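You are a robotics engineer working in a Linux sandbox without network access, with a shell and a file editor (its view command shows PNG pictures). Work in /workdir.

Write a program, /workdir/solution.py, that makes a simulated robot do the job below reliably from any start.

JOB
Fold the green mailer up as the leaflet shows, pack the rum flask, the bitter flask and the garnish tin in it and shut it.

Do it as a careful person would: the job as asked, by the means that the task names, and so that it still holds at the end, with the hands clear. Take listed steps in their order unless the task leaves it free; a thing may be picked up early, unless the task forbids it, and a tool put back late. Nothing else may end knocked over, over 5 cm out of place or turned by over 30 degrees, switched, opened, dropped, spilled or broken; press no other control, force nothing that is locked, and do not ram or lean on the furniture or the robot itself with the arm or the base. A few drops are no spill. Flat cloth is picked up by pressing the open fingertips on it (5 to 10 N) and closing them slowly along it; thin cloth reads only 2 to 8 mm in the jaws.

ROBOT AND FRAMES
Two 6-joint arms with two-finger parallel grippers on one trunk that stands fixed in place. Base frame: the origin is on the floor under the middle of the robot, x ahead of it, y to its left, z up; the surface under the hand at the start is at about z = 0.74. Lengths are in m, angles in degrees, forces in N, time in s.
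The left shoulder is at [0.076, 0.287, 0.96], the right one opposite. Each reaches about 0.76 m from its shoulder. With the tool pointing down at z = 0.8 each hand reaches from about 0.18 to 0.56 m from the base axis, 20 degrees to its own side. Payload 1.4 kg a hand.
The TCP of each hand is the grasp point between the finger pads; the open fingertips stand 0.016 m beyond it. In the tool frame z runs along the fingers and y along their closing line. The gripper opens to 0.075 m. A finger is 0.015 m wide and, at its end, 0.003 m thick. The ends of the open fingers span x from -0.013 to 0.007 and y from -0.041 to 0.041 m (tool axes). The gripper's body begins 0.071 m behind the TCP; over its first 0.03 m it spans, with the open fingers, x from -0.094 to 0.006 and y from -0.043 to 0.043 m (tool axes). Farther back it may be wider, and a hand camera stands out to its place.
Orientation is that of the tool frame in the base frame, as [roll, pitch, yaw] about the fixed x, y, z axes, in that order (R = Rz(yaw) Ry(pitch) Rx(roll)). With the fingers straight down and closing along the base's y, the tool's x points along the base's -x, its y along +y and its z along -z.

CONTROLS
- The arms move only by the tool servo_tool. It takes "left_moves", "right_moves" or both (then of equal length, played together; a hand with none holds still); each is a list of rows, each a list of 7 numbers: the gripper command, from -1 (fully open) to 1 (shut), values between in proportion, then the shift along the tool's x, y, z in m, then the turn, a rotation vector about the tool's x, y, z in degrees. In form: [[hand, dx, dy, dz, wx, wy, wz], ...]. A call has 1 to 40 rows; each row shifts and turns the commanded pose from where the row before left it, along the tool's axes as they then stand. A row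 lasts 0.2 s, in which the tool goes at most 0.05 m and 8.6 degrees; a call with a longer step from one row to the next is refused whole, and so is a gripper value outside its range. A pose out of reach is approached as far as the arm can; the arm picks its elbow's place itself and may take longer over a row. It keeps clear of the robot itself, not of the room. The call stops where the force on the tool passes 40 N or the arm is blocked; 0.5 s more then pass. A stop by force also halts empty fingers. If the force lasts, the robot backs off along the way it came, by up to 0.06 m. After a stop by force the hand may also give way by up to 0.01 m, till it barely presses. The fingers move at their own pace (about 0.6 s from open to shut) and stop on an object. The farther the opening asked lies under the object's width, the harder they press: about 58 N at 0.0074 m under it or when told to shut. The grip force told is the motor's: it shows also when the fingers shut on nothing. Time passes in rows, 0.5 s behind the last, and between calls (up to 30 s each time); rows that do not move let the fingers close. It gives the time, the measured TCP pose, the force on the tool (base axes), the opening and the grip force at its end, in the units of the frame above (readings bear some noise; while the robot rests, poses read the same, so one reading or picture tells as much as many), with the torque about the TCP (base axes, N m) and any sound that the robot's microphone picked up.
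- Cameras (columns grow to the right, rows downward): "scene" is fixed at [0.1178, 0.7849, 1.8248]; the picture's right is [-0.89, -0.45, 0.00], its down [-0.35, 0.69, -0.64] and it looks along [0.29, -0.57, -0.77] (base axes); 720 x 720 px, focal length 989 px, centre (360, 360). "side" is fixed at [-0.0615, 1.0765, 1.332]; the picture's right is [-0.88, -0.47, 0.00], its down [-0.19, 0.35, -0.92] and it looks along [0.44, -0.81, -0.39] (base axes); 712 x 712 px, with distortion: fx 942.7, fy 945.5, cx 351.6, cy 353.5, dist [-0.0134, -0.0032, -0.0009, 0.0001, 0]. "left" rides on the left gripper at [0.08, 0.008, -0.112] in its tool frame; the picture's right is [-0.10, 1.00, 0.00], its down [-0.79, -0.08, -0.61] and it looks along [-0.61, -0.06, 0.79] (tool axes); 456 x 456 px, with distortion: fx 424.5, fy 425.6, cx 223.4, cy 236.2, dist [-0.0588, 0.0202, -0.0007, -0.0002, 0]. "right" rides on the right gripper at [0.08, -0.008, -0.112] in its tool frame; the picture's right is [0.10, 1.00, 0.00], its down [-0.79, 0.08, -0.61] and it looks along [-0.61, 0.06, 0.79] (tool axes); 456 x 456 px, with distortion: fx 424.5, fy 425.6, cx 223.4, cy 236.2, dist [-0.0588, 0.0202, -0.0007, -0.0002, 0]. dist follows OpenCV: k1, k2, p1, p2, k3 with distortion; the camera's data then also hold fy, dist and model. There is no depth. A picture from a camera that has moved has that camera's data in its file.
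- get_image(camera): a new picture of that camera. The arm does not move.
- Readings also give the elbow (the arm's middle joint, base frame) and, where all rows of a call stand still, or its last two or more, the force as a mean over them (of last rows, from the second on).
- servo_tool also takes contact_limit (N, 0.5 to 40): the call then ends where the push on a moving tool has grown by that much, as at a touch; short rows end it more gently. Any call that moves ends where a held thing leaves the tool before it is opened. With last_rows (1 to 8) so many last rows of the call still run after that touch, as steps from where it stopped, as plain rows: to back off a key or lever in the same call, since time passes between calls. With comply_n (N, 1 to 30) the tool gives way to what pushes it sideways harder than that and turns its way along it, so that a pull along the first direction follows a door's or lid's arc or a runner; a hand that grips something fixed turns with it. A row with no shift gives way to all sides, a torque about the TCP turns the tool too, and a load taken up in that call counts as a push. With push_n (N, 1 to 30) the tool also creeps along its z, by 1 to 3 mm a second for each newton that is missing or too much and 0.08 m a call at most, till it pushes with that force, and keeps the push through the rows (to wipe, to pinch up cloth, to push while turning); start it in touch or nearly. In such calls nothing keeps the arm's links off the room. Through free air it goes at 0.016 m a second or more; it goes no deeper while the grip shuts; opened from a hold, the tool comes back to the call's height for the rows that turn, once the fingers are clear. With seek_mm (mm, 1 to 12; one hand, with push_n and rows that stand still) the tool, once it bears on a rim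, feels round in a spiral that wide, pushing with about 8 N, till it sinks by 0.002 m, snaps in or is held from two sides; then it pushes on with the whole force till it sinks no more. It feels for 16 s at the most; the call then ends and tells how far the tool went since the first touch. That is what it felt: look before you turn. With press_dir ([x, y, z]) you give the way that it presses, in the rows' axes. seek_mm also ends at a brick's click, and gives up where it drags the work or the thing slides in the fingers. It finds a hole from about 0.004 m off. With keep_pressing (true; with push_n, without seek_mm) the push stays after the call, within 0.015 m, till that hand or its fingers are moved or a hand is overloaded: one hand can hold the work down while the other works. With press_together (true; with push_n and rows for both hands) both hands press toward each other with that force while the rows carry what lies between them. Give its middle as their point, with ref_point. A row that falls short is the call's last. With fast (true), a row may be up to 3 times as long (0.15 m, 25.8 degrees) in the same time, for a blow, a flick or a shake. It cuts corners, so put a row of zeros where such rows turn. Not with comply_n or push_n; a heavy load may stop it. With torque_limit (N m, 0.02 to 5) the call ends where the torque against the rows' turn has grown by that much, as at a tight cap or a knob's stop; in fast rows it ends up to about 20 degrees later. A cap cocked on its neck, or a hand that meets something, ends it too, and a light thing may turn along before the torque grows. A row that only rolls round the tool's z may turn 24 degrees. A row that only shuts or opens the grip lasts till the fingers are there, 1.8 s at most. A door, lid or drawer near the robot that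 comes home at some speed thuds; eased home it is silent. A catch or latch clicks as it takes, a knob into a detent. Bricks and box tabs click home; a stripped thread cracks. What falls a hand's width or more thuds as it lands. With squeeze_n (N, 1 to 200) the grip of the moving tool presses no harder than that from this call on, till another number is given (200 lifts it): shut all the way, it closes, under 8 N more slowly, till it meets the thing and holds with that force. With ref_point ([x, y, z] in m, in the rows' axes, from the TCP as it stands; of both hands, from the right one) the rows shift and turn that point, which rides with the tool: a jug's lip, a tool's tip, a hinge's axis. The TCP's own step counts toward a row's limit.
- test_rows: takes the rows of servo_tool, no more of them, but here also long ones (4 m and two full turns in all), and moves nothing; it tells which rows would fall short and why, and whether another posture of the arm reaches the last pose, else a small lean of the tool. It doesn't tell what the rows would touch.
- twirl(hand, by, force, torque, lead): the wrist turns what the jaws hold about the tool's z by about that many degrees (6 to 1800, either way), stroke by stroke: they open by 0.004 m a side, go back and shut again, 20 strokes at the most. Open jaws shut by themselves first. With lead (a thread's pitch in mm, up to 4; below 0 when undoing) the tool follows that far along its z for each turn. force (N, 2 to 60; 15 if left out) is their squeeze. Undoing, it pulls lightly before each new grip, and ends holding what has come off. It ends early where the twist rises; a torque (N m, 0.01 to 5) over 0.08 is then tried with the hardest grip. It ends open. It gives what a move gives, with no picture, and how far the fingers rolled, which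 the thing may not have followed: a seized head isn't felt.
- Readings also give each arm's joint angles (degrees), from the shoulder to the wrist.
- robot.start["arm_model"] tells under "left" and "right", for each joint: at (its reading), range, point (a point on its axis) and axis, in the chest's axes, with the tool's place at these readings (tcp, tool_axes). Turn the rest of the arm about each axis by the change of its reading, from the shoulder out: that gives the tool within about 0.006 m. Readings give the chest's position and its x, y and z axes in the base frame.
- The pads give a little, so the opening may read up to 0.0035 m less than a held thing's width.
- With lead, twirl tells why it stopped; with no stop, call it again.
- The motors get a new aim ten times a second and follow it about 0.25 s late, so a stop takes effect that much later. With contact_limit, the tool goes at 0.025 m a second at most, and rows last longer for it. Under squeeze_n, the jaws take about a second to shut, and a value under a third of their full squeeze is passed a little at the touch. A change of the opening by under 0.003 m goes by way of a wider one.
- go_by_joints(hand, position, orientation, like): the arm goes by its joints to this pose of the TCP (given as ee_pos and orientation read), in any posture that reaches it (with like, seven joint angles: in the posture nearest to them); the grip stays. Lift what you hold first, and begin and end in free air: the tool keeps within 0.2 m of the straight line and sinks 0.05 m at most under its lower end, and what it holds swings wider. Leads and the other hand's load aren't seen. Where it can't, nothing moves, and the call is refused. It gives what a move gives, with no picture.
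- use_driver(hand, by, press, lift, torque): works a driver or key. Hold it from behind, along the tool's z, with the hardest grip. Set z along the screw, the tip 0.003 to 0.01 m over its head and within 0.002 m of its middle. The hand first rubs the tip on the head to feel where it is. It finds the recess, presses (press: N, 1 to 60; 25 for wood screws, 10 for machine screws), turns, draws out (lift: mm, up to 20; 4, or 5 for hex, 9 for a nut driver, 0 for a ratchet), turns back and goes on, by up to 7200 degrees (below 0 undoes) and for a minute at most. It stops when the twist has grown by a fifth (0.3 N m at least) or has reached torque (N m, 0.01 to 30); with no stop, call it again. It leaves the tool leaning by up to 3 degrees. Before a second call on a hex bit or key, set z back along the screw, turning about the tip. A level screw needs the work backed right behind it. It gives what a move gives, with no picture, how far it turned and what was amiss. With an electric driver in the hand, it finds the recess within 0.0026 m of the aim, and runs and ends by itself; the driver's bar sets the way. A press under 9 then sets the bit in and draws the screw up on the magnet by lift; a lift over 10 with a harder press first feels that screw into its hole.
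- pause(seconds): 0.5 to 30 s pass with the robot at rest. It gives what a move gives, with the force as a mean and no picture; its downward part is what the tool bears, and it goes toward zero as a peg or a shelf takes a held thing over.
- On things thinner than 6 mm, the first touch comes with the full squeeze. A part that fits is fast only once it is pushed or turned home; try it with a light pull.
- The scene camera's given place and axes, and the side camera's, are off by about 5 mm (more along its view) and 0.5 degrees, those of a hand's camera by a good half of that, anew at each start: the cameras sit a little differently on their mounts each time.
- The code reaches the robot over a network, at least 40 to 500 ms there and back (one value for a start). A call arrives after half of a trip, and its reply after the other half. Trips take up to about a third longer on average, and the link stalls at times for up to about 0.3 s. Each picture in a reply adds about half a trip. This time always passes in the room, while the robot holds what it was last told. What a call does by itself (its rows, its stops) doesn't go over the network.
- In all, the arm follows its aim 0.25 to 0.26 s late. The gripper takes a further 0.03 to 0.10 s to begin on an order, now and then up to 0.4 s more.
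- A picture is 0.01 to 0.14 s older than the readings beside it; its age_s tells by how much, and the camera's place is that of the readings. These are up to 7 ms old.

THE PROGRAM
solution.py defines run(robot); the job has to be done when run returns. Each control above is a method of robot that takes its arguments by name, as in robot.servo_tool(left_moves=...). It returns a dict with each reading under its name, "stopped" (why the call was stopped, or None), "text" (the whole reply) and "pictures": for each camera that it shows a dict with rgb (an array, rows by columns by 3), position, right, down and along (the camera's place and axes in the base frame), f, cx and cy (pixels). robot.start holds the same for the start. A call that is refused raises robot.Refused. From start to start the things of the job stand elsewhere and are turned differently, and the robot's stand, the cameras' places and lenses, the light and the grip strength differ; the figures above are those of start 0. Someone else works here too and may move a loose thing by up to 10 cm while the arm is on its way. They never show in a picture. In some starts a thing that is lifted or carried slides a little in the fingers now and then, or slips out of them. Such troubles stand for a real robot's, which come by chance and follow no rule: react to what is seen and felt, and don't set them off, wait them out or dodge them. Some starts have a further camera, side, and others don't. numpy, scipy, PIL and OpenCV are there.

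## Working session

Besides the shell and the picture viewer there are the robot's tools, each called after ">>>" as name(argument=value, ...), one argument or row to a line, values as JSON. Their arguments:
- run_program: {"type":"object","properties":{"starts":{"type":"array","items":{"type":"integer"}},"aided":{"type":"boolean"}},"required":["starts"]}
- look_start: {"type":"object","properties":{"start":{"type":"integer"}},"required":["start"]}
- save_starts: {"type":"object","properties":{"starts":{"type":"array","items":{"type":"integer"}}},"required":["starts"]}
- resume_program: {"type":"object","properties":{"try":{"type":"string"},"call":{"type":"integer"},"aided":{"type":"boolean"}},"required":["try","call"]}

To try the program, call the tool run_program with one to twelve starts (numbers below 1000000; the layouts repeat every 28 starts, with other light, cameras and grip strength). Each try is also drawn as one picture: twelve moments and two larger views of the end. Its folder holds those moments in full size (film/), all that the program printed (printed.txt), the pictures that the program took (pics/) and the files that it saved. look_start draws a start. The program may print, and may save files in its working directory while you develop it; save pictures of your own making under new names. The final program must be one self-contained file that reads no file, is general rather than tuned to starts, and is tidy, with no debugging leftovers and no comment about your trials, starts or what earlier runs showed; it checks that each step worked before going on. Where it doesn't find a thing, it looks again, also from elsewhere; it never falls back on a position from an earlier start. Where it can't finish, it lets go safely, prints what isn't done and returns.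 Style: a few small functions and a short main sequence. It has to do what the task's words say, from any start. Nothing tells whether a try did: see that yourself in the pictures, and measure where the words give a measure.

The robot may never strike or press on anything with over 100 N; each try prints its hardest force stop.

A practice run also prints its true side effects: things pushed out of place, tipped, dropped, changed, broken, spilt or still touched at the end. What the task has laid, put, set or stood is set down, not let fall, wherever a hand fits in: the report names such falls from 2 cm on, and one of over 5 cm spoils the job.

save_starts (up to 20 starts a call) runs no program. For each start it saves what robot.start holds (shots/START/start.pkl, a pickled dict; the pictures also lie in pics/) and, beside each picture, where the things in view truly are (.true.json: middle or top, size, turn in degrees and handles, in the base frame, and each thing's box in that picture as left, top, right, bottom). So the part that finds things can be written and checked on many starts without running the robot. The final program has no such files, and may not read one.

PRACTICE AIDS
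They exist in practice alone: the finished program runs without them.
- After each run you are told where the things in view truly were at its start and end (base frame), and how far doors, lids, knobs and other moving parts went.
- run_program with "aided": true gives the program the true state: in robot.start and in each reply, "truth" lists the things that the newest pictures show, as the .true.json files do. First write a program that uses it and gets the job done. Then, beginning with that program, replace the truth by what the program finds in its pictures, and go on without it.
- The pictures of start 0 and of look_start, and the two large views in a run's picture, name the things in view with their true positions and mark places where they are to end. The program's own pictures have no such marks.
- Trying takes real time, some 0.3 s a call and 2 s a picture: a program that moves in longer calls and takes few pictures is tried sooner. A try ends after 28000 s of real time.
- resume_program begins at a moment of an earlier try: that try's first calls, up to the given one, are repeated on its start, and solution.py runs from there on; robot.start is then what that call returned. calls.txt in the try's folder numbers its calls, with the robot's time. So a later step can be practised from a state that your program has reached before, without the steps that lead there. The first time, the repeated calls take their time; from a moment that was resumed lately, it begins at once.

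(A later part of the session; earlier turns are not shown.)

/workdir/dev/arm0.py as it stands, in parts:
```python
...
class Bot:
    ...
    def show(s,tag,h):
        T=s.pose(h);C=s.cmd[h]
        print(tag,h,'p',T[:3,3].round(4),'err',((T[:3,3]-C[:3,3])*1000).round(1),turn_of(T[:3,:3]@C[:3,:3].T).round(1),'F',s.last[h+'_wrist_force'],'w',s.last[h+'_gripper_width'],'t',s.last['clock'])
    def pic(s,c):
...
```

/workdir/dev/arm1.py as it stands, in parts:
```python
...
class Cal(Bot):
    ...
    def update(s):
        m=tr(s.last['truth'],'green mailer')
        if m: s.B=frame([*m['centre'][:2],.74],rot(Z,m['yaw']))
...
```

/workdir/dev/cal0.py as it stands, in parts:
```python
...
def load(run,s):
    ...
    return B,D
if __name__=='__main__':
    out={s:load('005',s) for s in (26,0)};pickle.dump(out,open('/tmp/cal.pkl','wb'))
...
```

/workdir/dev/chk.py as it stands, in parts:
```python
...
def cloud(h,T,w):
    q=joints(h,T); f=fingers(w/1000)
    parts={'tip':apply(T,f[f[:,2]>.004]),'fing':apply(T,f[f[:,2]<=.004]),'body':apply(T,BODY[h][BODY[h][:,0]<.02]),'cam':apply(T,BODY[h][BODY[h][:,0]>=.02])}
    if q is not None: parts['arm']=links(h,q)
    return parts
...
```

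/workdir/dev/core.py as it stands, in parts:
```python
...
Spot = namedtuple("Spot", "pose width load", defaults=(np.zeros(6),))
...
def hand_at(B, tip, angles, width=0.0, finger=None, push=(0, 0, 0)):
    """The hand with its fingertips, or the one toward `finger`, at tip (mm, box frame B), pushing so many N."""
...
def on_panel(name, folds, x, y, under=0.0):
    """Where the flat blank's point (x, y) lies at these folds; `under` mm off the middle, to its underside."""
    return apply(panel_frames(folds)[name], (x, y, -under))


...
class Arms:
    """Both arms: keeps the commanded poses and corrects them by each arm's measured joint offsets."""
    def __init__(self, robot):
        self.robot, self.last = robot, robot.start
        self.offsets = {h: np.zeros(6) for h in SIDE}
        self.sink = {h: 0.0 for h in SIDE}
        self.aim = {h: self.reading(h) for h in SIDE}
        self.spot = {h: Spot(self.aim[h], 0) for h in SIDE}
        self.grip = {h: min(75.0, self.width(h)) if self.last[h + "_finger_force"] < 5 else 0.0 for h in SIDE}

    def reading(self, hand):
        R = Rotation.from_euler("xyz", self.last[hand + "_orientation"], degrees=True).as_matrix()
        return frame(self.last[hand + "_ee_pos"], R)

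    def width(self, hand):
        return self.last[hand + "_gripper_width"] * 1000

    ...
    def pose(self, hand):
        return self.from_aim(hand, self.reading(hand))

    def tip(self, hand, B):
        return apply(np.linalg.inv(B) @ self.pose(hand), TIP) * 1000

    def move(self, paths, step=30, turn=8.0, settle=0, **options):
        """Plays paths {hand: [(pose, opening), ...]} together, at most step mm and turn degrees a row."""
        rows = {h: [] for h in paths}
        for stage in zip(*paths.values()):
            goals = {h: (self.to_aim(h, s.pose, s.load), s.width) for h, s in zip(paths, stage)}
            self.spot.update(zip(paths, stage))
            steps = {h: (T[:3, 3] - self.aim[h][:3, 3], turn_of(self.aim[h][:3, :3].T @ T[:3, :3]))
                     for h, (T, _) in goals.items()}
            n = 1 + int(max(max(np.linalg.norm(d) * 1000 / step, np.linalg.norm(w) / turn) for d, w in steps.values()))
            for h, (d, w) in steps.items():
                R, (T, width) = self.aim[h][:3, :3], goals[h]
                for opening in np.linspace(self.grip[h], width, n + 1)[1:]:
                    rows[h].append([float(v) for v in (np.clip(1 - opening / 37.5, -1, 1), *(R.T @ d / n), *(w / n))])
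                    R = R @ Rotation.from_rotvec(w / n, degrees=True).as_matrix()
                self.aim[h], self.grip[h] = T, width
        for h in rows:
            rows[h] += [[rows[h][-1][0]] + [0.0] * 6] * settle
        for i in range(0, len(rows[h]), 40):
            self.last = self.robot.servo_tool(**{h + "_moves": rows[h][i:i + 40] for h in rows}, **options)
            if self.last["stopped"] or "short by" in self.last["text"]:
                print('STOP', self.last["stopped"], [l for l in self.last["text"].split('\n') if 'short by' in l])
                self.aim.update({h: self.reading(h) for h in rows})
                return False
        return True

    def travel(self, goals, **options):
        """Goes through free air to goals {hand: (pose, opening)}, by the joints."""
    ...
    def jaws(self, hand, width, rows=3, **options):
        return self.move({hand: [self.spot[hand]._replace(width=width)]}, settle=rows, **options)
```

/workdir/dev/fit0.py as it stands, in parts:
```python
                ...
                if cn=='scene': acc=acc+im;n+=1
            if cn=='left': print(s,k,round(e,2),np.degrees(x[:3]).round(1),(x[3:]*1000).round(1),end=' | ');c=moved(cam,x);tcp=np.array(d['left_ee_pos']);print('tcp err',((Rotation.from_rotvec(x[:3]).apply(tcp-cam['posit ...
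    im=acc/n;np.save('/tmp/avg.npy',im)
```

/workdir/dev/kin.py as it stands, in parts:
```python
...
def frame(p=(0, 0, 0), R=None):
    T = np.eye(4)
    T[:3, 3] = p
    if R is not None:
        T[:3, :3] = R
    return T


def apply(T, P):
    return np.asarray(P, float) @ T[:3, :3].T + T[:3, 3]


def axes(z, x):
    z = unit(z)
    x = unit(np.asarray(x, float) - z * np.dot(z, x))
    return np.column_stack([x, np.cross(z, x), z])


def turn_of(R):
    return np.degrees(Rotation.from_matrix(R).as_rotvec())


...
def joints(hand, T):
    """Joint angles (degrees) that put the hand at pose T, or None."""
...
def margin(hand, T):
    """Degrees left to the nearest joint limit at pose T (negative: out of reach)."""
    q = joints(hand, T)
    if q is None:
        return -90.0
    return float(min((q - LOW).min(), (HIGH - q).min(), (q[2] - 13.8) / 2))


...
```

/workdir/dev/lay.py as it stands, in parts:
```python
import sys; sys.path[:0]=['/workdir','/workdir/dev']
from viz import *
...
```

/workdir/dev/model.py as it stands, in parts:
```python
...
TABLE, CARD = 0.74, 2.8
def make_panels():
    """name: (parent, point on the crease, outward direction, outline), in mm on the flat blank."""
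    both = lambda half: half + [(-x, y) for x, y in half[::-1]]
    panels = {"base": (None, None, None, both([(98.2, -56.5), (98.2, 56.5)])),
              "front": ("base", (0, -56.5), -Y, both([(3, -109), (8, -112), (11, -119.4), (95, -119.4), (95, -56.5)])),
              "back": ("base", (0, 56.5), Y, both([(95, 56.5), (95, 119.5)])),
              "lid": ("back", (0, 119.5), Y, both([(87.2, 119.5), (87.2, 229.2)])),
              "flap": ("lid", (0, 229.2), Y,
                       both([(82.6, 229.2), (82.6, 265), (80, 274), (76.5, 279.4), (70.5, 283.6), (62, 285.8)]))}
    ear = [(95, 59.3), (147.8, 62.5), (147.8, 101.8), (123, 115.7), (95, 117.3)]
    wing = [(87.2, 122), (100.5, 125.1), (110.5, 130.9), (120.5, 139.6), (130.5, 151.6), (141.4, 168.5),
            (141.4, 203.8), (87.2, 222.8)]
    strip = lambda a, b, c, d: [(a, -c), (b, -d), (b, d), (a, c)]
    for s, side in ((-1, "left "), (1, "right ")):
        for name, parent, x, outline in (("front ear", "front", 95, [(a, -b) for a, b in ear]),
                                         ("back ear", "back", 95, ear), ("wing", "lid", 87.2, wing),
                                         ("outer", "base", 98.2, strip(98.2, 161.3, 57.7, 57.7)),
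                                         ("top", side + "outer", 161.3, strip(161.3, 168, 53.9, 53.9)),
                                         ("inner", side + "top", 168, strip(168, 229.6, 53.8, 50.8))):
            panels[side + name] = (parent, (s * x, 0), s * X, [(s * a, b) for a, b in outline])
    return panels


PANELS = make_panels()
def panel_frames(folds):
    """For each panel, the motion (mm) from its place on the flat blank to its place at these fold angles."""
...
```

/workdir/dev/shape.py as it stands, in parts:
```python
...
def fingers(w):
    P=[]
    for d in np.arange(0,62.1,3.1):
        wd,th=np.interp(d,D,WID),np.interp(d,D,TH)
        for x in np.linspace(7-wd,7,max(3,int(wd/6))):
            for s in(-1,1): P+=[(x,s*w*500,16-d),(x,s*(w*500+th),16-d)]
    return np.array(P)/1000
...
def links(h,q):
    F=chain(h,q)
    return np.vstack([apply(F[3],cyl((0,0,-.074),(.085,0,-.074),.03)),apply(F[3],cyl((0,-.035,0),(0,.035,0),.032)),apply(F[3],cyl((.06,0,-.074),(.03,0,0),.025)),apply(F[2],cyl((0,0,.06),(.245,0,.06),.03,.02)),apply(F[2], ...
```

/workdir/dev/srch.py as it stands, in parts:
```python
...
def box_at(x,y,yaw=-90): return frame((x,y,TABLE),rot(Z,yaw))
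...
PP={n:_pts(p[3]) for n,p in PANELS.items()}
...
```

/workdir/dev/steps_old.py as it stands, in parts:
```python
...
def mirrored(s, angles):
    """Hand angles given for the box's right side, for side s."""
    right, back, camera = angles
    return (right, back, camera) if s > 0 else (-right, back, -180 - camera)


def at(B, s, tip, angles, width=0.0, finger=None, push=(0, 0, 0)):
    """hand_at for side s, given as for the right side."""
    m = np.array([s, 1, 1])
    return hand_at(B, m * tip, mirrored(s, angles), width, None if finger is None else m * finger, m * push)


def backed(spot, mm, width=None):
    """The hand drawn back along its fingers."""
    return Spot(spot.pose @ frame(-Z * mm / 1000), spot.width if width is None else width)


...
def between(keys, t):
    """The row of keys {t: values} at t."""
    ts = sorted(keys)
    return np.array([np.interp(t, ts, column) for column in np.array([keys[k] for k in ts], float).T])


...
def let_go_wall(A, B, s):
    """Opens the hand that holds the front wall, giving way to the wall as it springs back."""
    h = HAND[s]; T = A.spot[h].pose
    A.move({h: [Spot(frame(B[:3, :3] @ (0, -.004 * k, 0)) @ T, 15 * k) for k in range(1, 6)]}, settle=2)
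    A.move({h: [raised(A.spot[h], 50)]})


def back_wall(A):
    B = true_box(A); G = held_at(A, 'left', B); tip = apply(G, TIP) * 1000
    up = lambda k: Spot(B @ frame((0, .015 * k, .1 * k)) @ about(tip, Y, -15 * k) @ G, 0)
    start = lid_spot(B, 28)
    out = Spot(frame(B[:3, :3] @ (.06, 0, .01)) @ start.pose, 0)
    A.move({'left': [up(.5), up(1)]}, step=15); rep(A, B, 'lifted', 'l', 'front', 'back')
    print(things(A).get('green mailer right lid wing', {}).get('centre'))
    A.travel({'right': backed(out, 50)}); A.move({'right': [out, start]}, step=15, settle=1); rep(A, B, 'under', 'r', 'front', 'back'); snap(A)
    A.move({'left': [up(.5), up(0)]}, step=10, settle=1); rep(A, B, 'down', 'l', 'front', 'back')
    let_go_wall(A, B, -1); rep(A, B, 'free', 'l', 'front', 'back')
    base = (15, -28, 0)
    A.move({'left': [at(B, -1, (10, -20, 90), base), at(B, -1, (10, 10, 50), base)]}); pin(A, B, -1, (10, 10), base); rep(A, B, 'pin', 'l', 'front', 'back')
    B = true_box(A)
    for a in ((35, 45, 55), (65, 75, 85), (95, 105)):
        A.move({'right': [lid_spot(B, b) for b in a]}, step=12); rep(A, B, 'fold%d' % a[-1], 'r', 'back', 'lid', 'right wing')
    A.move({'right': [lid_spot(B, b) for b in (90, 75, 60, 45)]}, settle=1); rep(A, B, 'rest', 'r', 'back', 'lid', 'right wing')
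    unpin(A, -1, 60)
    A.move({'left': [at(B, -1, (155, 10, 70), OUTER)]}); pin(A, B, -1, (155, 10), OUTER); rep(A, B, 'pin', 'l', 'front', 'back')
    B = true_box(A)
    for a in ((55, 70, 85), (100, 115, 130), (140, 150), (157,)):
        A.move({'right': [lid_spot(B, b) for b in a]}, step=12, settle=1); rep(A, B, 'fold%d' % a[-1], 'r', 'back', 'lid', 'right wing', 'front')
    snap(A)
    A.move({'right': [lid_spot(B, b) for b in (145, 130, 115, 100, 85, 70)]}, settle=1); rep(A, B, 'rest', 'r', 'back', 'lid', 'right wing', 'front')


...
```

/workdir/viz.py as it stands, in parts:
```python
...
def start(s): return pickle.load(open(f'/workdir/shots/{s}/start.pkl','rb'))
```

```bash
cd /workdir; mkdir -p dev/state; python3 - <<'E'
s=open('dev/core.py').read()
s=s.replace("""                self.aim.update({h: self.reading(h) for h in rows})
""","""                self.aim.update({h: self.reading(h) for h in (SIDE if self.last["stopped"] else rows)})
""")
open('dev/core.py','w').write(s)
E
cat > dev/aid.py <<'E'
from core import *
import pickle,os
OFF={26:{'left':np.array([0.38,0.37,-0.29,0.16,1.23,-0.99]),'right':np.array([-0.63,1.1,-1.71,2.22,-0.14,-0.96])}}
NAMES={'front':'front wall','back':'back wall','lid':'lid','flap':'tuck flap'}
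for s in('left ','right '): NAMES.update({s+'front ear':s+'front ear',s+'back ear':s+'back ear',s+'wing':s+'lid wing',s+'outer':s+'outer wall',s+'top':s+'wall top',s+'inner':s+'inner wall'})
def things(A): return {t['name']:t for t in A.last.get('truth',[])}
def true_folds(A):
    t=things(A); return {k:t['green mailer '+v]['now'] for k,v in NAMES.items() if 'green mailer '+v in t}
def true_box(A,full=False):
    t=things(A);f=true_folds(A);F=panel_frames(f);P=[];Q=[]
    if 'green mailer' in t: P.append([0,0,1.4]);Q.append(t['green mailer']['centre'])
    for n in f:
        par,pt,out,poly=PANELS[n];p=par
        while p!='base' and p in f: p=PANELS[p][0]
        if p!='base': continue
        poly=np.array(poly);P.append(apply(F[n],[*(poly.min(0)+poly.max(0))/2,0]));Q.append(t['green mailer '+NAMES[n]]['centre'])
    P=np.array(P)/1000;Q=np.array(Q);p,q=P-P.mean(0),Q-Q.mean(0)
    if full:
        R=Rotation.align_vectors(q,p)[0].as_matrix();return frame(Q.mean(0)-R@P.mean(0),R)
    R=rot(Z,np.degrees(np.arctan2((p[:,0]*q[:,1]-p[:,1]*q[:,0]).sum(),(p[:,:2]*q[:,:2]).sum())))
    return frame([*(Q.mean(0)-R@P.mean(0))[:2],TABLE],R)
def short(n): return n.replace('left ','l').replace('right ','r').replace(' ear','E').replace('front','fr').replace('back','bk')
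def rep(A,tag,hands='',*names):
    if hasattr(A.robot,'dry'): A.robot.note(tag);return
    B=A.B;f=true_folds(A);D=np.linalg.inv(B)@true_box(A,True);s=lambda v,k=0:' '.join('%.*f'%(k,x) for x in v);o=['#%d'%A.calls,tag]
    for h in SIDE:
        if h[0] in hands: o.append('%s[%s] F[%s] w%.1f'%(h[0],s(A.tip(h,B)),s(B[:3,:3].T@A.last[h+'_wrist_force']),A.width(h)))
    print(*o,*['%s=%s'%(short(n),f.get(n)) for n in names],'box[%s|%s]'%(s(D[:3,3]*1000),s(turn_of(D[:3,:3]))))
def look(A,**kw):
    if hasattr(A.robot,'dry'): return
    A.B=true_box(A);A.folds.update(true_folds(A))
def key(r): return '/workdir/dev/state/%.2f_%.4f_%.4f.pkl'%(r['clock'],r['left_ee_pos'][0],r['right_ee_pos'][0])
class Logged:
    def __init__(s,robot): s.r=robot;s.start=robot.start;s.Refused=robot.Refused
    def __getattr__(s,n):
        if n=='dry': raise AttributeError
        def f(**k):
            r=getattr(s.r,n)(**k);s.A.calls+=1
            if 'clock' in r: pickle.dump({k:getattr(s.A,k) for k in('aim','spot','grip','calls','B','folds')},open(key(r),'wb'))
            return r
        return f
def setup(robot,s=26):
    if hasattr(robot,'dry'): return robot.arms()
    L=Logged(robot);A=Arms(L);L.A=A;A.calls=0;A.offsets=OFF[s];A.sink={'left':.001,'right':.001};A.spot={h:Spot(A.pose(h),A.grip[h]) for h in SIDE}
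    A.folds={n:0.0 for n in PANELS}
    if robot.start['clock']>0: A.__dict__.update(pickle.load(open(key(robot.start),'rb')))
    look(A);return A
def snap(A,c='side'):
    if not hasattr(A.robot,'dry'): A.robot.get_image(camera=c)
E
cat > dev/dry.py <<'E'
"""Kinematic stand-in: python3 dev/dry.py [state.pkl]; reports the least slack between rep() marks."""
import sys,runpy,pickle;sys.path[:0]=['/workdir/dev']
from srch import *
import core
class Dry:
    dry=True
    class Refused(Exception): pass
    def __init__(s,state=None,B=None):
        s.T={'left':frame((.25,.11,1.0),np.diag([1.,-1,-1])@rot(Z,180)),'right':frame((.36,-.16,.95),np.diag([1.,-1,-1])@rot(Z,180))};s.w={'left':75,'right':75}
        s.state,s.B0,s.t,s.worst,s.n=state,B,0,{},0;s.start=s.reply()
    def reply(s):
        r={'stopped':None,'text':'','clock':s.t}
        for h in SIDE: r.update({h+'_ee_pos':s.T[h][:3,3],h+'_orientation':Rotation.from_matrix(s.T[h][:3,:3]).as_euler('xyz',degrees=True),h+'_gripper_width':max(s.w[h],2.5)/1000,h+'_finger_force':0,h+'_wrist_force':np.zeros(3)})
        return r
    def arms(s):
        A=s.A=Arms(s);A.folds={n:0.0 for n in PANELS};A.B=s.B0
        if s.state:
            A.__dict__.update(s.state);A.aim={h:A.spot[h].pose for h in SIDE};s.T=dict(A.aim);s.w=dict(A.grip);A.last=s.reply()
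        to=A.to_aim;A.to_aim=lambda h,T,load=None:to(h,T)
        return A
    def low(s,k,v):
        s.worst[k]=min(s.worst.get(k,1e9),v)
    def servo_tool(s,left_moves=None,right_moves=None,**o):
        M={h:m for h,m in(('left',left_moves),('right',right_moves)) if m};n=len(list(M.values())[0]);s.t+=n*.2+.6;s.n+=1
        Bi=np.linalg.inv(s.A.B);F=panel_frames(s.A.folds);trees={k:cKDTree(apply(F[k],PP[k])) for k in PANELS} if s.full else {}
        for i in range(n):
            for h,m in M.items():
                r=m[i];s.T[h]=s.T[h]@frame(r[1:4],Rotation.from_rotvec(r[4:],degrees=True).as_matrix());s.w[h]=(1-r[0])*37.5
                g=margin(h,s.T[h]);s.low(h[0]+'joint',g)
                if g>-90:
                    L=links(h,joints(h,s.T[h]));L=L[(L[:,2]<.92)&(abs(L[:,1])<.42)]
                    if len(L): s.low(h[0]+'trunk',(L[:,0].min()-.15)*1000)
            if i%2==0 or i==n-1:
                C={h:cloud(h,s.T[h],s.w[h]) for h in SIDE};P={h:np.vstack(list(C[h].values())) for h in SIDE}
                s.low('hands',cKDTree(P['left']).query(P['right'],distance_upper_bound=.1)[0].min()*1000-20)
                for h in M:
                    b=apply(Bi,np.vstack([v for k,v in C[h].items() if k not in('tip','fing')]))*1000;s.low(h[0]+'table',b[:,2].min()-3)
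                    for k,t in trees.items(): s.low(h[0]+'/'+k,t.query(b,distance_upper_bound=20)[0].min())
        return s.reply()
    full=True
    def note(s,tag):
        print('%4.0f'%s.t,tag,' '.join('%s:%.0f'%kv for kv in s.worst.items() if kv[1]<8));s.worst={}
if __name__=='__main__':
    import glob
    st=None
    if len(sys.argv)>2:
        clock=[l.split()[1] for l in open('/workdir/runs/%s/calls.txt'%sys.argv[1]) if l.split()[0]==sys.argv[2]][0]
        fs=[f for f in glob.glob('/workdir/dev/state/*.pkl') if abs(float(f.split('/')[-1].split('_')[0])-float(clock))<.11]
        fs=[f for f in fs if pickle.load(open(f,'rb'))['calls']==int(sys.argv[2])];st=pickle.load(open(sorted(fs,key=__import__('os').path.getmtime)[-1],'rb'))
    R=Dry(st,box_at(.434,.072,-97));runpy.run_path('/workdir/solution.py')['run'](R);R.note('end');print(R.n,'calls')
E
cat > dev/steps.py <<'E'
from aid import *
FIRST = frame((0.42, 0.21, TABLE))
WORK = frame((0.385, 0.25, TABLE), rot(Z, -90))
HAND = {-1: "left", 1: "right"}
NAME = {-1: "left ", 1: "right "}
LENGTH = {"front": 62.9, "flap": 56.6}


def mirrored(s, angles):
    """Hand angles given for the box's right side, for side s."""
    right, back, camera = angles
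    return (right, back, camera) if s > 0 else (-right, back, -180 - camera)


def at(B, s, tip, angles, width=0.0, finger=None, push=(0, 0, 0)):
    """hand_at for side s, given as for the right side."""
    m = np.array([s, 1, 1])
    return hand_at(B, m * tip, mirrored(s, angles), width, None if finger is None else m * finger, m * push)


def backed(spot, mm, width=None):
    """The hand drawn back along its fingers."""
    return Spot(spot.pose @ frame(-Z * mm / 1000), spot.width if width is None else width)


def raised(spot, mm, width=None):
    return Spot(frame(Z * mm / 1000) @ spot.pose, spot.width if width is None else width)


def shifted(spot, B, mm):
    return Spot(frame(B[:3, :3] @ mm / 1000) @ spot.pose, spot.width)


def between(keys, t):
    """The row of keys {t: values} at t."""
    ts = sorted(keys)
    return np.array([np.interp(t, ts, column) for column in np.array([keys[k] for k in ts], float).T])


def about(point, axis, deg):
    p = np.asarray(point) / 1000
    return frame(p, rot(axis, deg)) @ frame(-p)


def park(A, *hands):
    A.travel({h: Spot(frame((.3, -.2 if h == 'right' else .42, .95), axes(-Z + .3 * X, -X)), 0) for h in hands})


def pin(A, h, spot, force=20):
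    """Presses the shut fingertips on the card; spot(z, push) gives the hand's place."""
    A.move({h: [spot(14, (0, 0, 0))]})
    A.move({h: [spot(0, (0, 0, 0))]}, step=5, settle=1)
    A.move({h: [spot(CARD, (0, 0, -force))]}, step=8, settle=1)


def unpin(A, h, mm=40):
    A.move({h: [raised(A.spot[h], 0)]}, step=10)
    A.move({h: [raised(A.spot[h], mm)]})


def crease_frame(B, name):
    """A frame on the table at the middle of the front wall's or the flap's crease, the panel toward its -y."""
    return B @ (frame((0, -0.0565, 0)) if name == "front" else frame((0, 0.2292, 0), rot(Z, 180)))


def ratchet(A, h, name, x, camera):
    """Creases a flat panel: one finger pins beside its crease while the other levers its edge up."""
    for n in range(6):
        E = crease_frame(A.B, name)
        P = lambda z, a, w, push=(0, 0, 0): hand_at(E, (x, 6.5, z), (0, a, camera), w, Y, push)
        if n == 0: A.travel({h: P(60, 0, 75)})
        A.move({h: [P(10, -2, 75)]}); A.move({h: [P(-1, -2, 75)]}, step=5, settle=1)
        A.move({h: [P(2.8, -3, 75, (0, 0, -20))]}, step=8, settle=1)
        F, shut = (0, 6, -22), LENGTH[name] - 18
        A.move({h: [P(2.8, -3, LENGTH[name] + 7, F)._replace(width=shut)]}, settle=4, squeeze_n=18 if n == 0 else 14)
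        w = A.width(h)
        A.move({h: [P(2.8, a, w, F)._replace(width=shut) for a in (9, 18, 27)]}, turn=3); w2 = A.width(h)
        A.move({h: [P(2.8, 24, w, (0, 0, -12))._replace(width=75)]}, settle=2)
        A.move({h: [P(15, 10, 75)]}, settle=1); rep(A, 'rest w %.0f %.0f' % (w, w2), '', name)
        A.folds[name] += 8; look(A)
        if A.folds[name] > 15: break
    A.move({h: [P(40, 0, 75)]})


def pinch_low(A, h, x, camera):
    """Slips a finger under the front wall's raised edge, pinches the wall and stands it up."""
    B, th, lam = A.B, A.folds['front'], 38
    e = on_panel('front', {'front': th}, x, -119.4, 1.4); tip = np.array([x, e[1] + (e[2] - 3) * np.tan(np.radians(lam)), 3])
    Q = lambda p, w: hand_at(B, p, (0, -lam, camera), w, -Y)
    A.move({h: [Q(tip + (0, -30, 25), 45), Q(tip + (0, -22, 0), 45)]})
    A.move({h: [Q(tip + (0, -1, 0), 45)]}, step=8)
    A.move({h: [Q(tip + (0, -1, 0), 20)]}, step=4, settle=1, squeeze_n=200)
    A.jaws(h, 0); rep(A, 'clamp', h[0], 'front')
    r = 63 - (e[2] - 3) / np.cos(np.radians(lam))
    R = lambda a, t: hand_at(B, on_panel('front', {'front': a}, x, -56.5 - r), (0, t - 90, camera))
    A.move({h: [R(90 - lam, 90 - lam)] + [R(a, a) for a in (60, 70, 80, 90)]}, step=8, settle=1); rep(A, 'upright', h[0], 'front')
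    A.folds['front'] = 87; look(A)


def carry(A, h, goal):
    B = A.B; G = np.linalg.inv(B) @ A.pose(h)
    w, d = turn_of(goal[:3, :3] @ B[:3, :3].T), goal[:3, 3] - B[:3, 3]
    A.B = goal
    A.move({h: [Spot(frame(B[:3, 3] + d * t + Z * z, rot(Z, w[2] * t) @ B[:3, :3]) @ G, 0)
                for t, z in ((0, .004), (.25, .004), (.5, .004), (.75, .004), (1, .004), (1, 0))]}, step=15, turn=6, settle=1)
    rep(A, 'carried', h[0], 'front'); look(A)


def let_go_wall(A, h, lean=20):
    """Leans the held front wall outward, then opens the hand, giving way as the wall springs back."""
    B, T = A.B, A.spot[h].pose
    leant = lambda a: Spot(B @ about((0, -56.5, 1.4), X, a) @ np.linalg.inv(B) @ T, 0)
    A.move({h: [leant(lean / 2), leant(lean)]}, step=12)
    A.move({h: [shifted(leant(lean), B, (0, -5 * k, 0))._replace(width=10 * k) for k in range(1, 5)]}, settle=2)
    A.move({h: [backed(A.spot[h], 50)]}); rep(A, 'free', '', 'front')
    A.folds['front'] = 46; look(A)


def pinch_wall(A, h, x, camera, lean=20):
    """Pinches the creased front wall and stands it up."""
    B, th = A.B, A.folds['front']
    R = lambda a, t, w=0: hand_at(B, on_panel('front', {'front': a}, x, -56.5 - 42), (0, -t, camera), w)
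    A.travel({h: raised(R(th, 0, 45), 60)}); A.move({h: [backed(R(th, lean, 45), 35)]}); A.move({h: [R(th, lean, 45)]}, step=15, settle=1)
    A.jaws(h, 0, squeeze_n=200); rep(A, 'clamp', h[0], 'front')
    A.move({h: [R(90 - t, t) for t in (lean, lean / 2, 0)]}, step=12, settle=1); rep(A, 'upright', h[0], 'front')
    A.folds['front'] = 87; look(A)


SWEEP = {-12: (-35, 50, 180, 272, 0), 10: (-30, 45, 180, 272, 1), 40: (-25, 35, 180, 245, 1), 70: (-15, 20, 180, 220, 1), 100: (-10, 15, 180, 220, 1)}


def raise_back(A):
    """The right hand pins the base while the left one, hooked under the flap, folds the back wall over."""
    def behind(a, off=0):
        *angles, y, bent = between(SWEEP, a)
        folds = {'back': max(a, 0), 'lid': 10 * bent, 'flap': 8 + 17 * bent}
        return hand_at(A.B, on_panel('flap' if y > 229 else 'lid', folds, -30, y, 3 + off), angles)
    base = lambda z, push: hand_at(A.B, (0, 0, z), (-20, -40, 185), push=push)
    out = lambda: shifted(behind(-12), A.B, (0, 35, 0))
    A.travel({'right': base(70, (0, 0, 0)), 'left': raised(out(), 40)})
    pin(A, 'right', base); rep(A, 'pin', 'r', 'front'); look(A)
    A.move({'left': [out()]}); A.move({'left': [behind(-12)]}, step=10, settle=1); rep(A, 'under', 'l', 'flap', 'lid', 'back')
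    for a in ((-6, 0, 10, 20, 30), (40, 50, 60, 70, 80), (90, 100, 110, 116)):
        A.folds.update(back=a[-1], lid=10, flap=20)
        A.move({'left': [behind(b) for b in a]}, step=20); rep(A, 'fold%d' % a[-1], 'lr', 'flap', 'lid', 'back')
    A.folds.update(back=58, lid=0)
    A.move({'left': [behind(b) for b in (100, 85, 70, 55, 42)]}, settle=1); rep(A, 'rest', 'l', 'flap', 'lid', 'back', 'front')
    unpin(A, 'right', 60); look(A)
    top = on_panel('flap', A.folds, -30, 286)
    A.move({'left': [hand_at(A.B, top + (0, 35, -20), (-25, 15, 180)), hand_at(A.B, top + (0, 20, 25), (-30, 0, 180))]})
    park(A, 'right')
    A.move({'left': [hand_at(A.B, top + (0, -120, 25), (-30, 0, 180))]}); rep(A, 'over', '', 'back')
E
cat > solution.py <<'E'
import sys; sys.path[:0]=['/workdir/dev']
from steps import *
def run(robot):
    A=setup(robot)
    park(A,'right')
    ratchet(A,'left','front',-35,180)
    pinch_low(A,'left',-35,180)
    carry(A,'left',FIRST@frame((0,-.012,0)))
    let_go_wall(A,'left')
    ratchet(A,'left','flap',30,0)
    raise_back(A)
    pinch_wall(A,'left',-35,180)
    carry(A,'left',WORK)
    let_go_wall(A,'left',35)
E
time python3 dev/dry.py
```

```text
  17 rest w 45 45 
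  27 rest w 45 45 
  34 clamp 
  37 upright 
  42 carried 
  47 free 
  60 rest w 39 39 
  71 rest w 39 39 
  78 pin r/front:1
  81 under ltable:-0
  83 fold30 
  86 fold80 l/flap:8
  88 fold116 hands:-13
  91 rest l/flap:2
  99 over r/front:3
 105 clamp 
 107 upright 
 112 carried Traceback (most recent call last):
  File "/workdir/dev/dry.py", line 50, in <module>
    R=Dry(st,box_at(.434,.072,-97));runpy.run_path('/workdir/solution.py')['run'](R);R.note('end');print(R.n,'calls')
                                    ~~~~~~~~~~~~~~~~~~~~~~~~~~~~~~~~~~~~~~~~~~~~~^^^
  File "/workdir/solution.py", line 14, in run
    let_go_wall(A,'left',35)
    ~~~~~~~~~~~^^^^^^^^^^^^^
  File "/workdir/dev/steps.py", line 114, in let_go_wall
    A.move({h: [shifted(leant(lean), B, (0, -5 * k, 0))._replace(width=10 * k) for k in range(1, 5)]}, settle=2)
    ~~~~~~^^^^^^^^^^^^^^^^^^^^^^^^^^^^^^^^^^^^^^^^^^^^^^^^^^^^^^^^^^^^^^^^^^^^^^^^^^^^^^^^^^^^^^^^^^^^^^^^^^^^^^
  File "/workdir/dev/core.py", line 73, in move
    goals = {h: (self.to_aim(h, s.pose, s.load), s.width) for h, s in zip(paths, stage)}
                 ~~~~~~~~~~~^^^^^^^^^^^^^^^^^^^
  File "/workdir/dev/dry.py", line 19, in <lambda>
    to=A.to_aim;A.to_aim=lambda h,T,load=None:to(h,T)
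                                              ~~^^^^^
  File "/workdir/dev/core.py", line 56, in to_aim
    raise Trouble("the %s arm cannot reach a pose %s %s" % (hand, T[:3, 3].round(3), joints(hand, T)))
core.Trouble: the left arm cannot reach a pose [0.28  0.283 0.789] [ 26.04007944  -2.02503855 175.15504524 -25.30513333 104.58404773
 -68.18689964]

real	0m6.277s
user	0m6.120s
sys	0m0.133s
```

```bash
cd /workdir; sed -i 's/70: (-15, 20, 180, 220, 1), 100: (-10, 15, 180, 220, 1)/70: (-15, 25, 180, 215, 1), 105: (-10, 25, 180, 190, 1)/' dev/steps.py
sed -i "s/pinch_wall(A,'left',-35,180)/pinch_wall(A,'left',35,180)/; s/let_go_wall(A,'left',35)/let_go_wall(A,'left',20)/" solution.py;  python3 dev/dry.py 2>&1 | tail -14
```

```text
    ~~~~~~~~~~^^^^^^^^^^^^^^^^^
  File "/workdir/dev/steps.py", line 123, in pinch_wall
    A.travel({h: raised(R(th, 0, 45), 60)}); A.move({h: [backed(R(th, lean, 45), 35)]}); A.move({h: [R(th, lean, 45)]}, step=15, settle=1)
                                             ~~~~~~^^^^^^^^^^^^^^^^^^^^^^^^^^^^^^^^^^^^
  File "/workdir/dev/core.py", line 73, in move
    goals = {h: (self.to_aim(h, s.pose, s.load), s.width) for h, s in zip(paths, stage)}
                 ~~~~~~~~~~~^^^^^^^^^^^^^^^^^^^
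  File "/workdir/dev/dry.py", line 19, in <lambda>
    to=A.to_aim;A.to_aim=lambda h,T,load=None:to(h,T)
                                              ~~^^^^^
  File "/workdir/dev/core.py", line 56, in to_aim
    raise Trouble("the %s arm cannot reach a pose %s %s" % (hand, T[:3, 3].round(3), joints(hand, T)))
core.Trouble: the left arm cannot reach a pose [0.457 0.095 0.82 ] [ 30.71440556  75.05873905  24.04168546  91.43070657 107.10015346
  32.30207567]
```

```bash
cd /workdir; python3 - <<'E'
s=open('dev/steps.py').read()
s=s.replace("x, -56.5 - 42), (0, -t, camera), w)","x, -56.5 - 42), (-15, -t, camera), w)")
open('dev/steps.py','w').write(s)
E
sed -i "s/pinch_wall(A,'left',35,180)/pinch_wall(A,'left',25,180)/" solution.py;  python3 dev/dry.py 2>&1 | tail -12
```

```text
  81 under ltable:-0
  83 fold30 
  86 fold80 l/flap:7
  88 fold116 hands:5
  91 rest l/flap:1
  99 over r/front:3
 105 clamp 
 107 upright 
 112 carried l/lid:5 l/right wing:5
 116 free 
 116 end 
66 calls
```

```bash
cd /workdir; cat >> dev/steps.py <<'E'


OUTER = (45, 0, -90)
LID = {50: (68, -15, -90, 16), 70: (68, 10, -65, 12), 90: (60, 15, -60, 9), 110: (45, 15, -60, 5), 160: (45, 15, -60, 2)}


def pin_side(A, s):
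    spot = lambda z, push: at(A.B, s, (155, 10, z), OUTER, push=push)
    A.travel({HAND[s]: backed(spot(40, (0, 0, 0)), 40)})
    pin(A, HAND[s], spot); rep(A, 'pin', HAND[s][0]); look(A)


def overbend_back(A):
    def behind(a, off=0):
        *angles, under = between(LID, a)
        return hand_at(A.B, on_panel('right wing', {'back': a}, 112, 182, under + off), angles)
    pin_side(A, -1)
    a0 = A.folds['back'] - 3
    out = shifted(behind(a0), A.B, (55, 0, 0))
    A.travel({'right': backed(out, 40)}); A.move({'right': [out, behind(a0)]}, step=20); rep(A, 'behind', 'r', 'back')
    for a in ((70, 85, 100), (115, 130), (140, 150), (160,), (165,)):
        A.folds['back'] = a[-1]
        A.move({'right': [behind(b) for b in a]}, step=15, settle=1); rep(A, 'fold%d' % a[-1], 'r', 'back', 'lid', 'right wing', 'front')
    A.folds['back'] = 86
    A.move({'right': [behind(b) for b in (150, 135, 120, 105, 90, 78)]}, settle=1); rep(A, 'rest', 'r', 'back', 'lid', 'right wing', 'front')
    A.move({'right': [shifted(behind(78), A.B, (70, 0, 0))]}); look(A)
    unpin(A, 'left')


def overbend_front(A):
    def behind(a, off=0):
        return at(A.B, -1, on_panel('front', {'front': a}, 40, -56.5 - 50, 4 + off), between(FRONT, a))
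    pin_side(A, 1)
    a0 = A.folds['front'] - 3
    A.travel({'left': raised(behind(a0, 25), 70)}); A.move({'left': [behind(a0, 25), behind(a0)]}, step=20); rep(A, 'behind', 'l', 'front')
    for a in ((60, 75, 90, 105), (120, 135), (150,), (158,)):
        A.folds['front'] = a[-1]
        A.move({'left': [behind(b) for b in a]}, step=10, settle=1); rep(A, 'fold%d' % a[-1], 'l', 'front', 'back')
    A.folds['front'] = 88
    A.move({'left': [behind(b) for b in (145, 130, 115, 100, 85, 75)]}, settle=1); rep(A, 'rest', 'l', 'front', 'back')
    A.move({'left': [raised(A.spot['left'], 50)]}); look(A)


FRONT = {45: (30, -30, -150), 90: (15, -30, -150), 160: (15, -30, -150)}
E
cat >> solution.py <<'E'
    overbend_back(A)
    overbend_front(A)
E
python3 dev/dry.py 2>&1 | tail -22
```

```text
  File "/workdir/dev/dry.py", line 50, in <module>
    R=Dry(st,box_at(.434,.072,-97));runpy.run_path('/workdir/solution.py')['run'](R);R.note('end');print(R.n,'calls')
                                    ~~~~~~~~~~~~~~~~~~~~~~~~~~~~~~~~~~~~~~~~~~~~~^^^
  File "/workdir/solution.py", line 15, in run
    overbend_back(A)
    ~~~~~~~~~~~~~^^^
  File "/workdir/dev/steps.py", line 169, in overbend_back
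    pin_side(A, -1)
    ~~~~~~~~^^^^^^^
  File "/workdir/dev/steps.py", line 161, in pin_side
    A.travel({HAND[s]: backed(spot(40, (0, 0, 0)), 40)})
    ~~~~~~~~^^^^^^^^^^^^^^^^^^^^^^^^^^^^^^^^^^^^^^^^^^^^
  File "/workdir/dev/core.py", line 98, in travel
    self.to_aim(h, T)
    ~~~~~~~~~~~^^^^^^
  File "/workdir/dev/dry.py", line 19, in <lambda>
    to=A.to_aim;A.to_aim=lambda h,T,load=None:to(h,T)
                                              ~~^^^^^
  File "/workdir/dev/core.py", line 56, in to_aim
    raise Trouble("the %s arm cannot reach a pose %s %s" % (hand, T[:3, 3].round(3), joints(hand, T)))
core.Trouble: the left arm cannot reach a pose [0.397 0.445 0.82 ] [-34.53428286  64.18910546  56.48460314  88.87515968  54.37304247
 -44.22210564]
```

```bash
cd /workdir; sed -i 's/^OUTER = .*/OUTER = (33, -5, -90)/; s/A.travel({HAND\[s\]: backed(spot(40, (0, 0, 0)), 40)})/A.travel({HAND[s]: shifted(spot(80, (0, 0, 0)), A.B, (15 * s, 0, 0))})/' dev/steps.py; python3 dev/dry.py 2>&1 | tail -22
```

```text
  99 over r/front:3
 105 clamp 
 107 upright 
 112 carried l/lid:5 l/right wing:5
 116 free 
 123 pin 
 128 behind 
 131 fold100 
 133 fold130 
 134 fold150 
 136 fold160 
 137 fold165 
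 140 rest r/right wing:1
 148 pin 
 154 behind l/left front ear:8
 156 fold105 
 158 fold135 
 159 fold150 
 160 fold158 
 162 rest l/front:4 l/left front ear:2
 163 end 
93 calls
```

>>> run_program(
  starts=[26],
  aided=true,
)

```text
start 26: the program crashed; ended at 0 s after 1 calls; force stops 0; side effects: none; picture: runs/029_start26/film.png
truly, at the start (base frame, m): green mailer middle [0.434, 0.072, 0.741], turned -97.0 degrees; rum flask middle [0.603, -0.36, 0.76], turned 101.0 degrees; green mailer inside top [0.437, 0.071, 0.743], turned -97.0 degrees; bitter flask middle [0.585, -0.27, 0.76], turned 97.0 degrees; garnish tin middle [0.567, -0.18, 0.759], turned 104.0 degrees; green mailer front wall middle [0.346, 0.082, 0.741], turned to 0.0 degrees (shut 90.0, open 0.0); green mailer right front ear middle [0.334, -0.038, 0.741], turned to -0.0 degrees (shut 90.0, open 0.0); green mailer left front ear middle [0.361, 0.201, 0.741], turned to -0.0 degrees (shut 90.0, open 0.0); green mailer right outer wall middle [0.419, -0.058, 0.741], turned to -0.0 degrees (shut 90.0, open 0.0); green mailer right wall top middle [0.415, -0.092, 0.741], turned to 0.0 degrees (shut 90.0, open 0.0); green mailer right inner wall middle [0.411, -0.126, 0.741], turned to 0.0 degrees (shut 90.0, open 0.0); green mailer left outer wall middle [0.448, 0.201, 0.741], turned to -0.0 degrees (shut 90.0, open 0.0); green mailer back wall middle [0.521, 0.062, 0.741], turned to -0.0 degrees (shut 90.0, open 0.0); green mailer right back ear middle [0.506, -0.057, 0.741], turned to 0.0 degrees (shut 90.0, open 0.0); green mailer left wall top middle [0.452, 0.235, 0.741], turned to 0.0 degrees (shut 90.0, open 0.0); green mailer left inner wall middle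 [0.456, 0.269, 0.741], turned to 0.0 degrees (shut 90.0, open 0.0)
truly, at the end (base frame, m): green mailer middle [0.434, 0.072, 0.741], turned -97.0 degrees; rum flask middle [0.603, -0.36, 0.76], turned 101.0 degrees; green mailer inside top [0.437, 0.071, 0.743], turned -97.0 degrees; bitter flask middle [0.585, -0.27, 0.76], turned 97.0 degrees; garnish tin middle [0.567, -0.18, 0.759], turned 104.0 degrees; green mailer front wall middle [0.346, 0.082, 0.741], turned to 0.0 degrees (shut 90.0, open 0.0); green mailer right front ear middle [0.334, -0.038, 0.741], turned to -0.0 degrees (shut 90.0, open 0.0); green mailer left front ear middle [0.361, 0.201, 0.741], turned to -0.0 degrees (shut 90.0, open 0.0); green mailer right outer wall middle [0.419, -0.058, 0.741], turned to -0.0 degrees (shut 90.0, open 0.0); green mailer right wall top middle [0.415, -0.092, 0.741], turned to 0.0 degrees (shut 90.0, open 0.0); green mailer right inner wall middle [0.411, -0.126, 0.741], turned to 0.0 degrees (shut 90.0, open 0.0); green mailer left outer wall middle [0.448, 0.201, 0.741], turned to -0.0 degrees (shut 90.0, open 0.0); green mailer back wall middle [0.521, 0.062, 0.741], turned to -0.0 degrees (shut 90.0, open 0.0); green mailer right back ear middle [0.506, -0.057, 0.741], turned to 0.0 degrees (shut 90.0, open 0.0); green mailer left wall top middle [0.452, 0.235, 0.741], turned to 0.0 degrees (shut 90.0, open 0.0); green mailer left inner wall middle [0.456, 0.269, 0.741], turned to 0.0 degrees (shut 90.0, open 0.0)
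truly, parts that move: green mailer front wall turns from 90 (shut) to 0 (open) degrees: 0 at the start, 0 to 0 on the way, 0 at the end; green mailer right front ear turns from 90 (shut) to 0 (open) degrees: -0 at the start, -0 to -0 on the way, -0 at the end; green mailer left front ear turns from 90 (shut) to 0 (open) degrees: -0 at the start, -0 to -0 on the way, -0 at the end; green mailer right outer wall turns from 90 (shut) to 0 (open) degrees: -0 at the start, -0 to -0 on the way, -0 at the end; green mailer right wall top turns from 90 (shut) to 0 (open) degrees: 0 at the start, 0 to 0 on the way, 0 at the end; green mailer right inner wall turns from 90 (shut) to 0 (open) degrees: 0 at the start, 0 to 0 on the way, 0 at the end; green mailer left outer wall turns from 90 (shut) to 0 (open) degrees: -0 at the start, -0 to -0 on the way, -0 at the end; green mailer back wall turns from 90 (shut) to 0 (open) degrees: -0 at the start, -0 to -0 on the way, -0 at the end
Traceback (most recent call last):
  File "solution.py", line 4, in run
    A=setup(robot)
  File "/workdir/dev/aid.py", line 43, in setup
    if hasattr(robot,'dry'): return robot.arms()
                                    ~~~~~~~~~~^^
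Refused: no such method
```

```bash
cd /workdir; cat runs/$(ls runs | tail -1)/printed.txt | head -32
```

```text
Traceback (most recent call last):
  File "solution.py", line 4, in run
    A=setup(robot)
  File "/workdir/dev/aid.py", line 43, in setup
    if hasattr(robot,'dry'): return robot.arms()
                                    ~~~~~~~~~~^^
Refused: no such method
```

```bash
cd /workdir; rmdir dev/state; python3 - <<'E'
s=open('dev/aid.py').read()
s=s.replace("hasattr(A.robot,'dry')","dry(A.robot)").replace("hasattr(robot,'dry')","dry(robot)")
s=s.replace("def things(A)","def dry(r): return type(r).__name__=='Dry'\ndef things(A)")
s=s.replace("""def key(r): return '/workdir/dev/state/%.2f_%.4f_%.4f.pkl'%(r['clock'],r['left_ee_pos'][0],r['right_ee_pos'][0])""",
"""def key(r): return (r['clock'],*r['left_ee_pos'],*r['right_ee_pos'])
def states(f):
    out=[]
    with open(f,'rb') as g:
        try:
            while True: out.append(pickle.load(g))
        except EOFError: return out
def recall(r):
    import glob
    for f in sorted(glob.glob('/workdir/runs/*/state.pkl'))[::-1]:
        for k,v in states(f):
            if abs(k[0]-r['clock'])<.06 and np.allclose(k[1:],key(r)[1:],atol=.0006): return v""")
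s=s.replace("        if n=='dry': raise AttributeError\n","")
s=s.replace("""            if 'clock' in r: pickle.dump({k:getattr(s.A,k) for k in('aim','spot','grip','calls','B','folds')},open(key(r),'wb'))""",
"""            if 'left_ee_pos' in r:
                with open('state.pkl','ab') as g: pickle.dump((key(r),{k:v for k,v in s.A.__dict__.items() if k not in('robot','last')}),g)""")
s=s.replace("pickle.load(open(key(robot.start),'rb'))","recall(robot.start)")
open('dev/aid.py','w').write(s)
s=open('dev/dry.py').read()
a=s.index("        clock=[");b=s.index("    R=Dry(")
s=s[:a]+"        from aid import states\n        st=[v for k,v in states('/workdir/runs/%s/state.pkl'%sys.argv[1]) if v['calls']==int(sys.argv[2])][0]\n"+s[b:]
open('dev/dry.py','w').write(s)
E
python3 dev/dry.py | tail -1
```

```text
93 calls
```

>>> run_program(
  starts=[26],
  aided=true,
)

```text
start 26: the program crashed; ended at 147 s after 80 calls; force stops 1, the hardest at 40 N; side effects: none; picture: runs/030_start26/film.png
truly, at the start (base frame, m): green mailer middle [0.434, 0.072, 0.741], turned -97.0 degrees; rum flask middle [0.603, -0.36, 0.76], turned 101.0 degrees; green mailer inside top [0.437, 0.071, 0.743], turned -97.0 degrees; bitter flask middle [0.585, -0.27, 0.76], turned 97.0 degrees; garnish tin middle [0.567, -0.18, 0.759], turned 104.0 degrees; green mailer front wall middle [0.346, 0.082, 0.741], turned to 0.0 degrees (shut 90.0, open 0.0); green mailer right front ear middle [0.334, -0.038, 0.741], turned to -0.0 degrees (shut 90.0, open 0.0); green mailer left front ear middle [0.361, 0.201, 0.741], turned to -0.0 degrees (shut 90.0, open 0.0); green mailer right outer wall middle [0.419, -0.058, 0.741], turned to -0.0 degrees (shut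 90.0, open 0.0); green mailer right wall top middle [0.415, -0.092, 0.741], turned to 0.0 degrees (shut 90.0, open 0.0); green mailer right inner wall middle [0.411, -0.126, 0.741], turned to 0.0 degrees (shut 90.0, open 0.0); green mailer left outer wall middle [0.448, 0.201, 0.741], turned to -0.0 degrees (shut 90.0, open 0.0); green mailer back wall middle [0.521, 0.062, 0.741], turned to -0.0 degrees (shut 90.0, open 0.0); green mailer right back ear middle [0.506, -0.057, 0.741], turned to 0.0 degrees (shut 90.0, open 0.0); green mailer left wall top middle [0.452, 0.235, 0.741], turned to 0.0 degrees (shut 90.0, open 0.0); green mailer left inner wall middle [0.456, 0.269, 0.741], turned to 0.0 degrees (shut 90.0, open 0.0)
truly, at the end (base frame, m): green mailer middle [0.427, 0.176, 0.742], turned -1.0 degrees; rum flask middle [0.613, -0.351, 0.76], turned 90.0 degrees; green mailer inside top [0.427, 0.18, 0.743], turned -1.0 degrees; bitter flask middle [0.614, -0.259, 0.76], turned 86.0 degrees; garnish tin middle [0.613, -0.167, 0.759], turned 93.0 degrees; green mailer left outer wall middle [0.297, 0.179, 0.742], turned to 0.0 degrees (shut 90.0, open 0.0); green mailer left front ear middle [0.306, 0.098, 0.759], turned to 0.0 degrees (shut 90.0, open 0.0); green mailer left wall top middle [0.262, 0.179, 0.741], turned to -0.1 degrees (shut 90.0, open 0.0); green mailer front wall middle [0.426, 0.094, 0.76], turned to 36.2 degrees (shut 90.0, open 0.0); green mailer left back ear middle [0.309, 0.265, 0.742], turned to 0.7 degrees (shut 90.0, open 0.0); green mailer back wall middle [0.429, 0.264, 0.742], turned to 0.2 degrees (shut 90.0, open 0.0); green mailer left inner wall middle [0.228, 0.18, 0.741], turned to -0.0 degrees (shut 90.0, open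 0.0); green mailer left lid wing middle [0.32, 0.334, 0.783], turned to 0.6 degrees (shut 90.0, open 0.0); green mailer lid middle [0.43, 0.332, 0.783], turned to 47.7 degrees (shut 90.0, open 0.0); green mailer tuck flap middle [0.431, 0.38, 0.849], turned to 19.5 degrees (shut 90.0, open 0.0); green mailer right front ear middle [0.546, 0.093, 0.759], turned to -0.0 degrees (shut 90.0, open 0.0)
truly, parts that move: green mailer front wall turns from 90 (shut) to 0 (open) degrees: 0 at the start, 0 to 85.2 on the way, 36.2 at the end; green mailer right front ear turns from 90 (shut) to 0 (open) degrees: -0 at the start, -0 to -0 on the way, -0 at the end; green mailer left front ear turns from 90 (shut) to 0 (open) degrees: -0 at the start, -0 to -0 on the way, 0 at the end; green mailer right outer wall turns from 90 (shut) to 0 (open) degrees: -0 at the start, -0.2 to 0.2 on the way, 0.1 at the end; green mailer right wall top turns from 90 (shut) to 0 (open) degrees: 0 at the start, 0 to 0 on the way, 0 at the end; green mailer right inner wall turns from 90 (shut) to 0 (open) degrees: 0 at the start, 0 to 0 on the way, 0 at the end; green mailer left outer wall turns from 90 (shut) to 0 (open) degrees: -0 at the start, -0 to 0.8 on the way, 0 at the end; green mailer back wall turns from 90 (shut) to 0 (open) degrees: -0 at the start, -0.1 to 15.8 on the way, 0.2 at the end
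 box[1 4 0|0 0 -0]
#23 rest w 64 59 fr=13.4 box[0 1 0|0 -0 0]
#30 rest w 63 58 fr=16.3 box[-0 1 0|0 -0 0]
STOP stopped in row 6 (left hand): the force on the tool passed its limit at 40 N (the readings are from after the stop); the commanded pose is now the measured one []
#35 clamp l[-35 -85 24] F[0 -4 8] w5.1 fr=31.7 box[-1 17 -0|0 -0 1]
#36 upright l[-37 -48 50] F[-1 -1 4] w2.6 fr=85.2 box[-1 14 0|0 0 1]
#37 carried l[-36 -58 53] F[2 0 2] w2.2 fr=84.8 box[4 0 2|-1 -1 -2]
#40 free fr=46.5 box[0 7 -0|0 -0 -0]
#48 rest w 66 59 flap=10.5 box[-0 -5 0|0 -0 0]
#55 rest w 63 55 flap=16.8 box[-0 -5 0|0 -0 0]
#60 pin r[1 2 -1] F[-1 -2 18] w0.0 fr=45.9 box[2 3 -0|0 0 0]
#62 under l[-27 278 2] F[-0 5 -2] w0.1 flap=19.1 lid=-0.0 bk=0.0 box[0 0 -0|0 0 -0]
#63 fold30 l[-27 217 120] F[-3 -1 0] w0.1 r[-1 -1 -1] F[-2 -2 18] w0.0 flap=30.4 lid=25.0 bk=15.8 box[0 0 -0|0 0 -0]
#64 fold80 l[-27 74 150] F[-1 1 -0] w0.1 r[-1 -1 -1] F[-2 -2 19] w0.0 flap=24.1 lid=91.0 bk=12.3 box[0 0 -0|0 0 -0]
#65 fold116 l[-29 -8 117] F[0 1 1] w0.1 r[-1 -1 -1] F[-0 -1 18] w0.0 flap=23.2 lid=122.1 bk=10.4 box[0 0 -0|0 -0 0]
#66 rest l[-29 172 149] F[-1 2 6] w0.1 flap=40.2 lid=58.7 bk=-0.0 fr=45.9 box[0 0 -0|0 0 -0]
#71 over bk=0.1 box[2 -23 0|0 -0 0]
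#75 clamp l[25 -85 31] F[1 -1 0] w0.0 fr=36.2 box[2 -23 0|0 -0 0]
#76 upright l[25 -56 42] F[5 -1 -1] w0.0 fr=36.2 box[2 -23 0|0 -0 0]
#77 carried l[22 -32 41] F[0 0 2] w0.0 fr=36.2 box[74 42 0|0 0 89]
#80 free fr=36.2 box[0 1 -0|0 0 0]
Traceback (most recent call last):
  File "solution.py", line 15, in run
    overbend_back(A)
    ~~~~~~~~~~~~~^^^
  File "/workdir/dev/steps.py", line 169, in overbend_back
    pin_side(A, -1)
    ~~~~~~~~^^^^^^^
  File "/workdir/dev/steps.py", line 161, in pin_side
    A.travel({HAND[s]: shifted(spot(80, (0, 0, 0)), A.B, (15 * s, 0, 0))})
    ~~~~~~~~^^^^^^^^^^^^^^^^^^^^^^^^^^^^^^^^^^^^^^^^^^^^^^^^^^^^^^^^^^^^^^
  File "/workdir/dev/core.py", line 98, in travel
    self.to_aim(h, T)
    ~~~~~~~~~~~^^^^^^
  File "/workdir/dev/core.py", line 56, in to_aim
    raise Trouble("the %s arm cannot reach a pose %s %s" % (hand, T[:3, 3].round(3), joints(hand, T)))
core.Trouble: the left arm cannot reach a pose [0.249 0.191 0.835] [ 37.36851973 -30.715068   168.95496213  16.37316379 112.36439907
 119.5966196 ]
```

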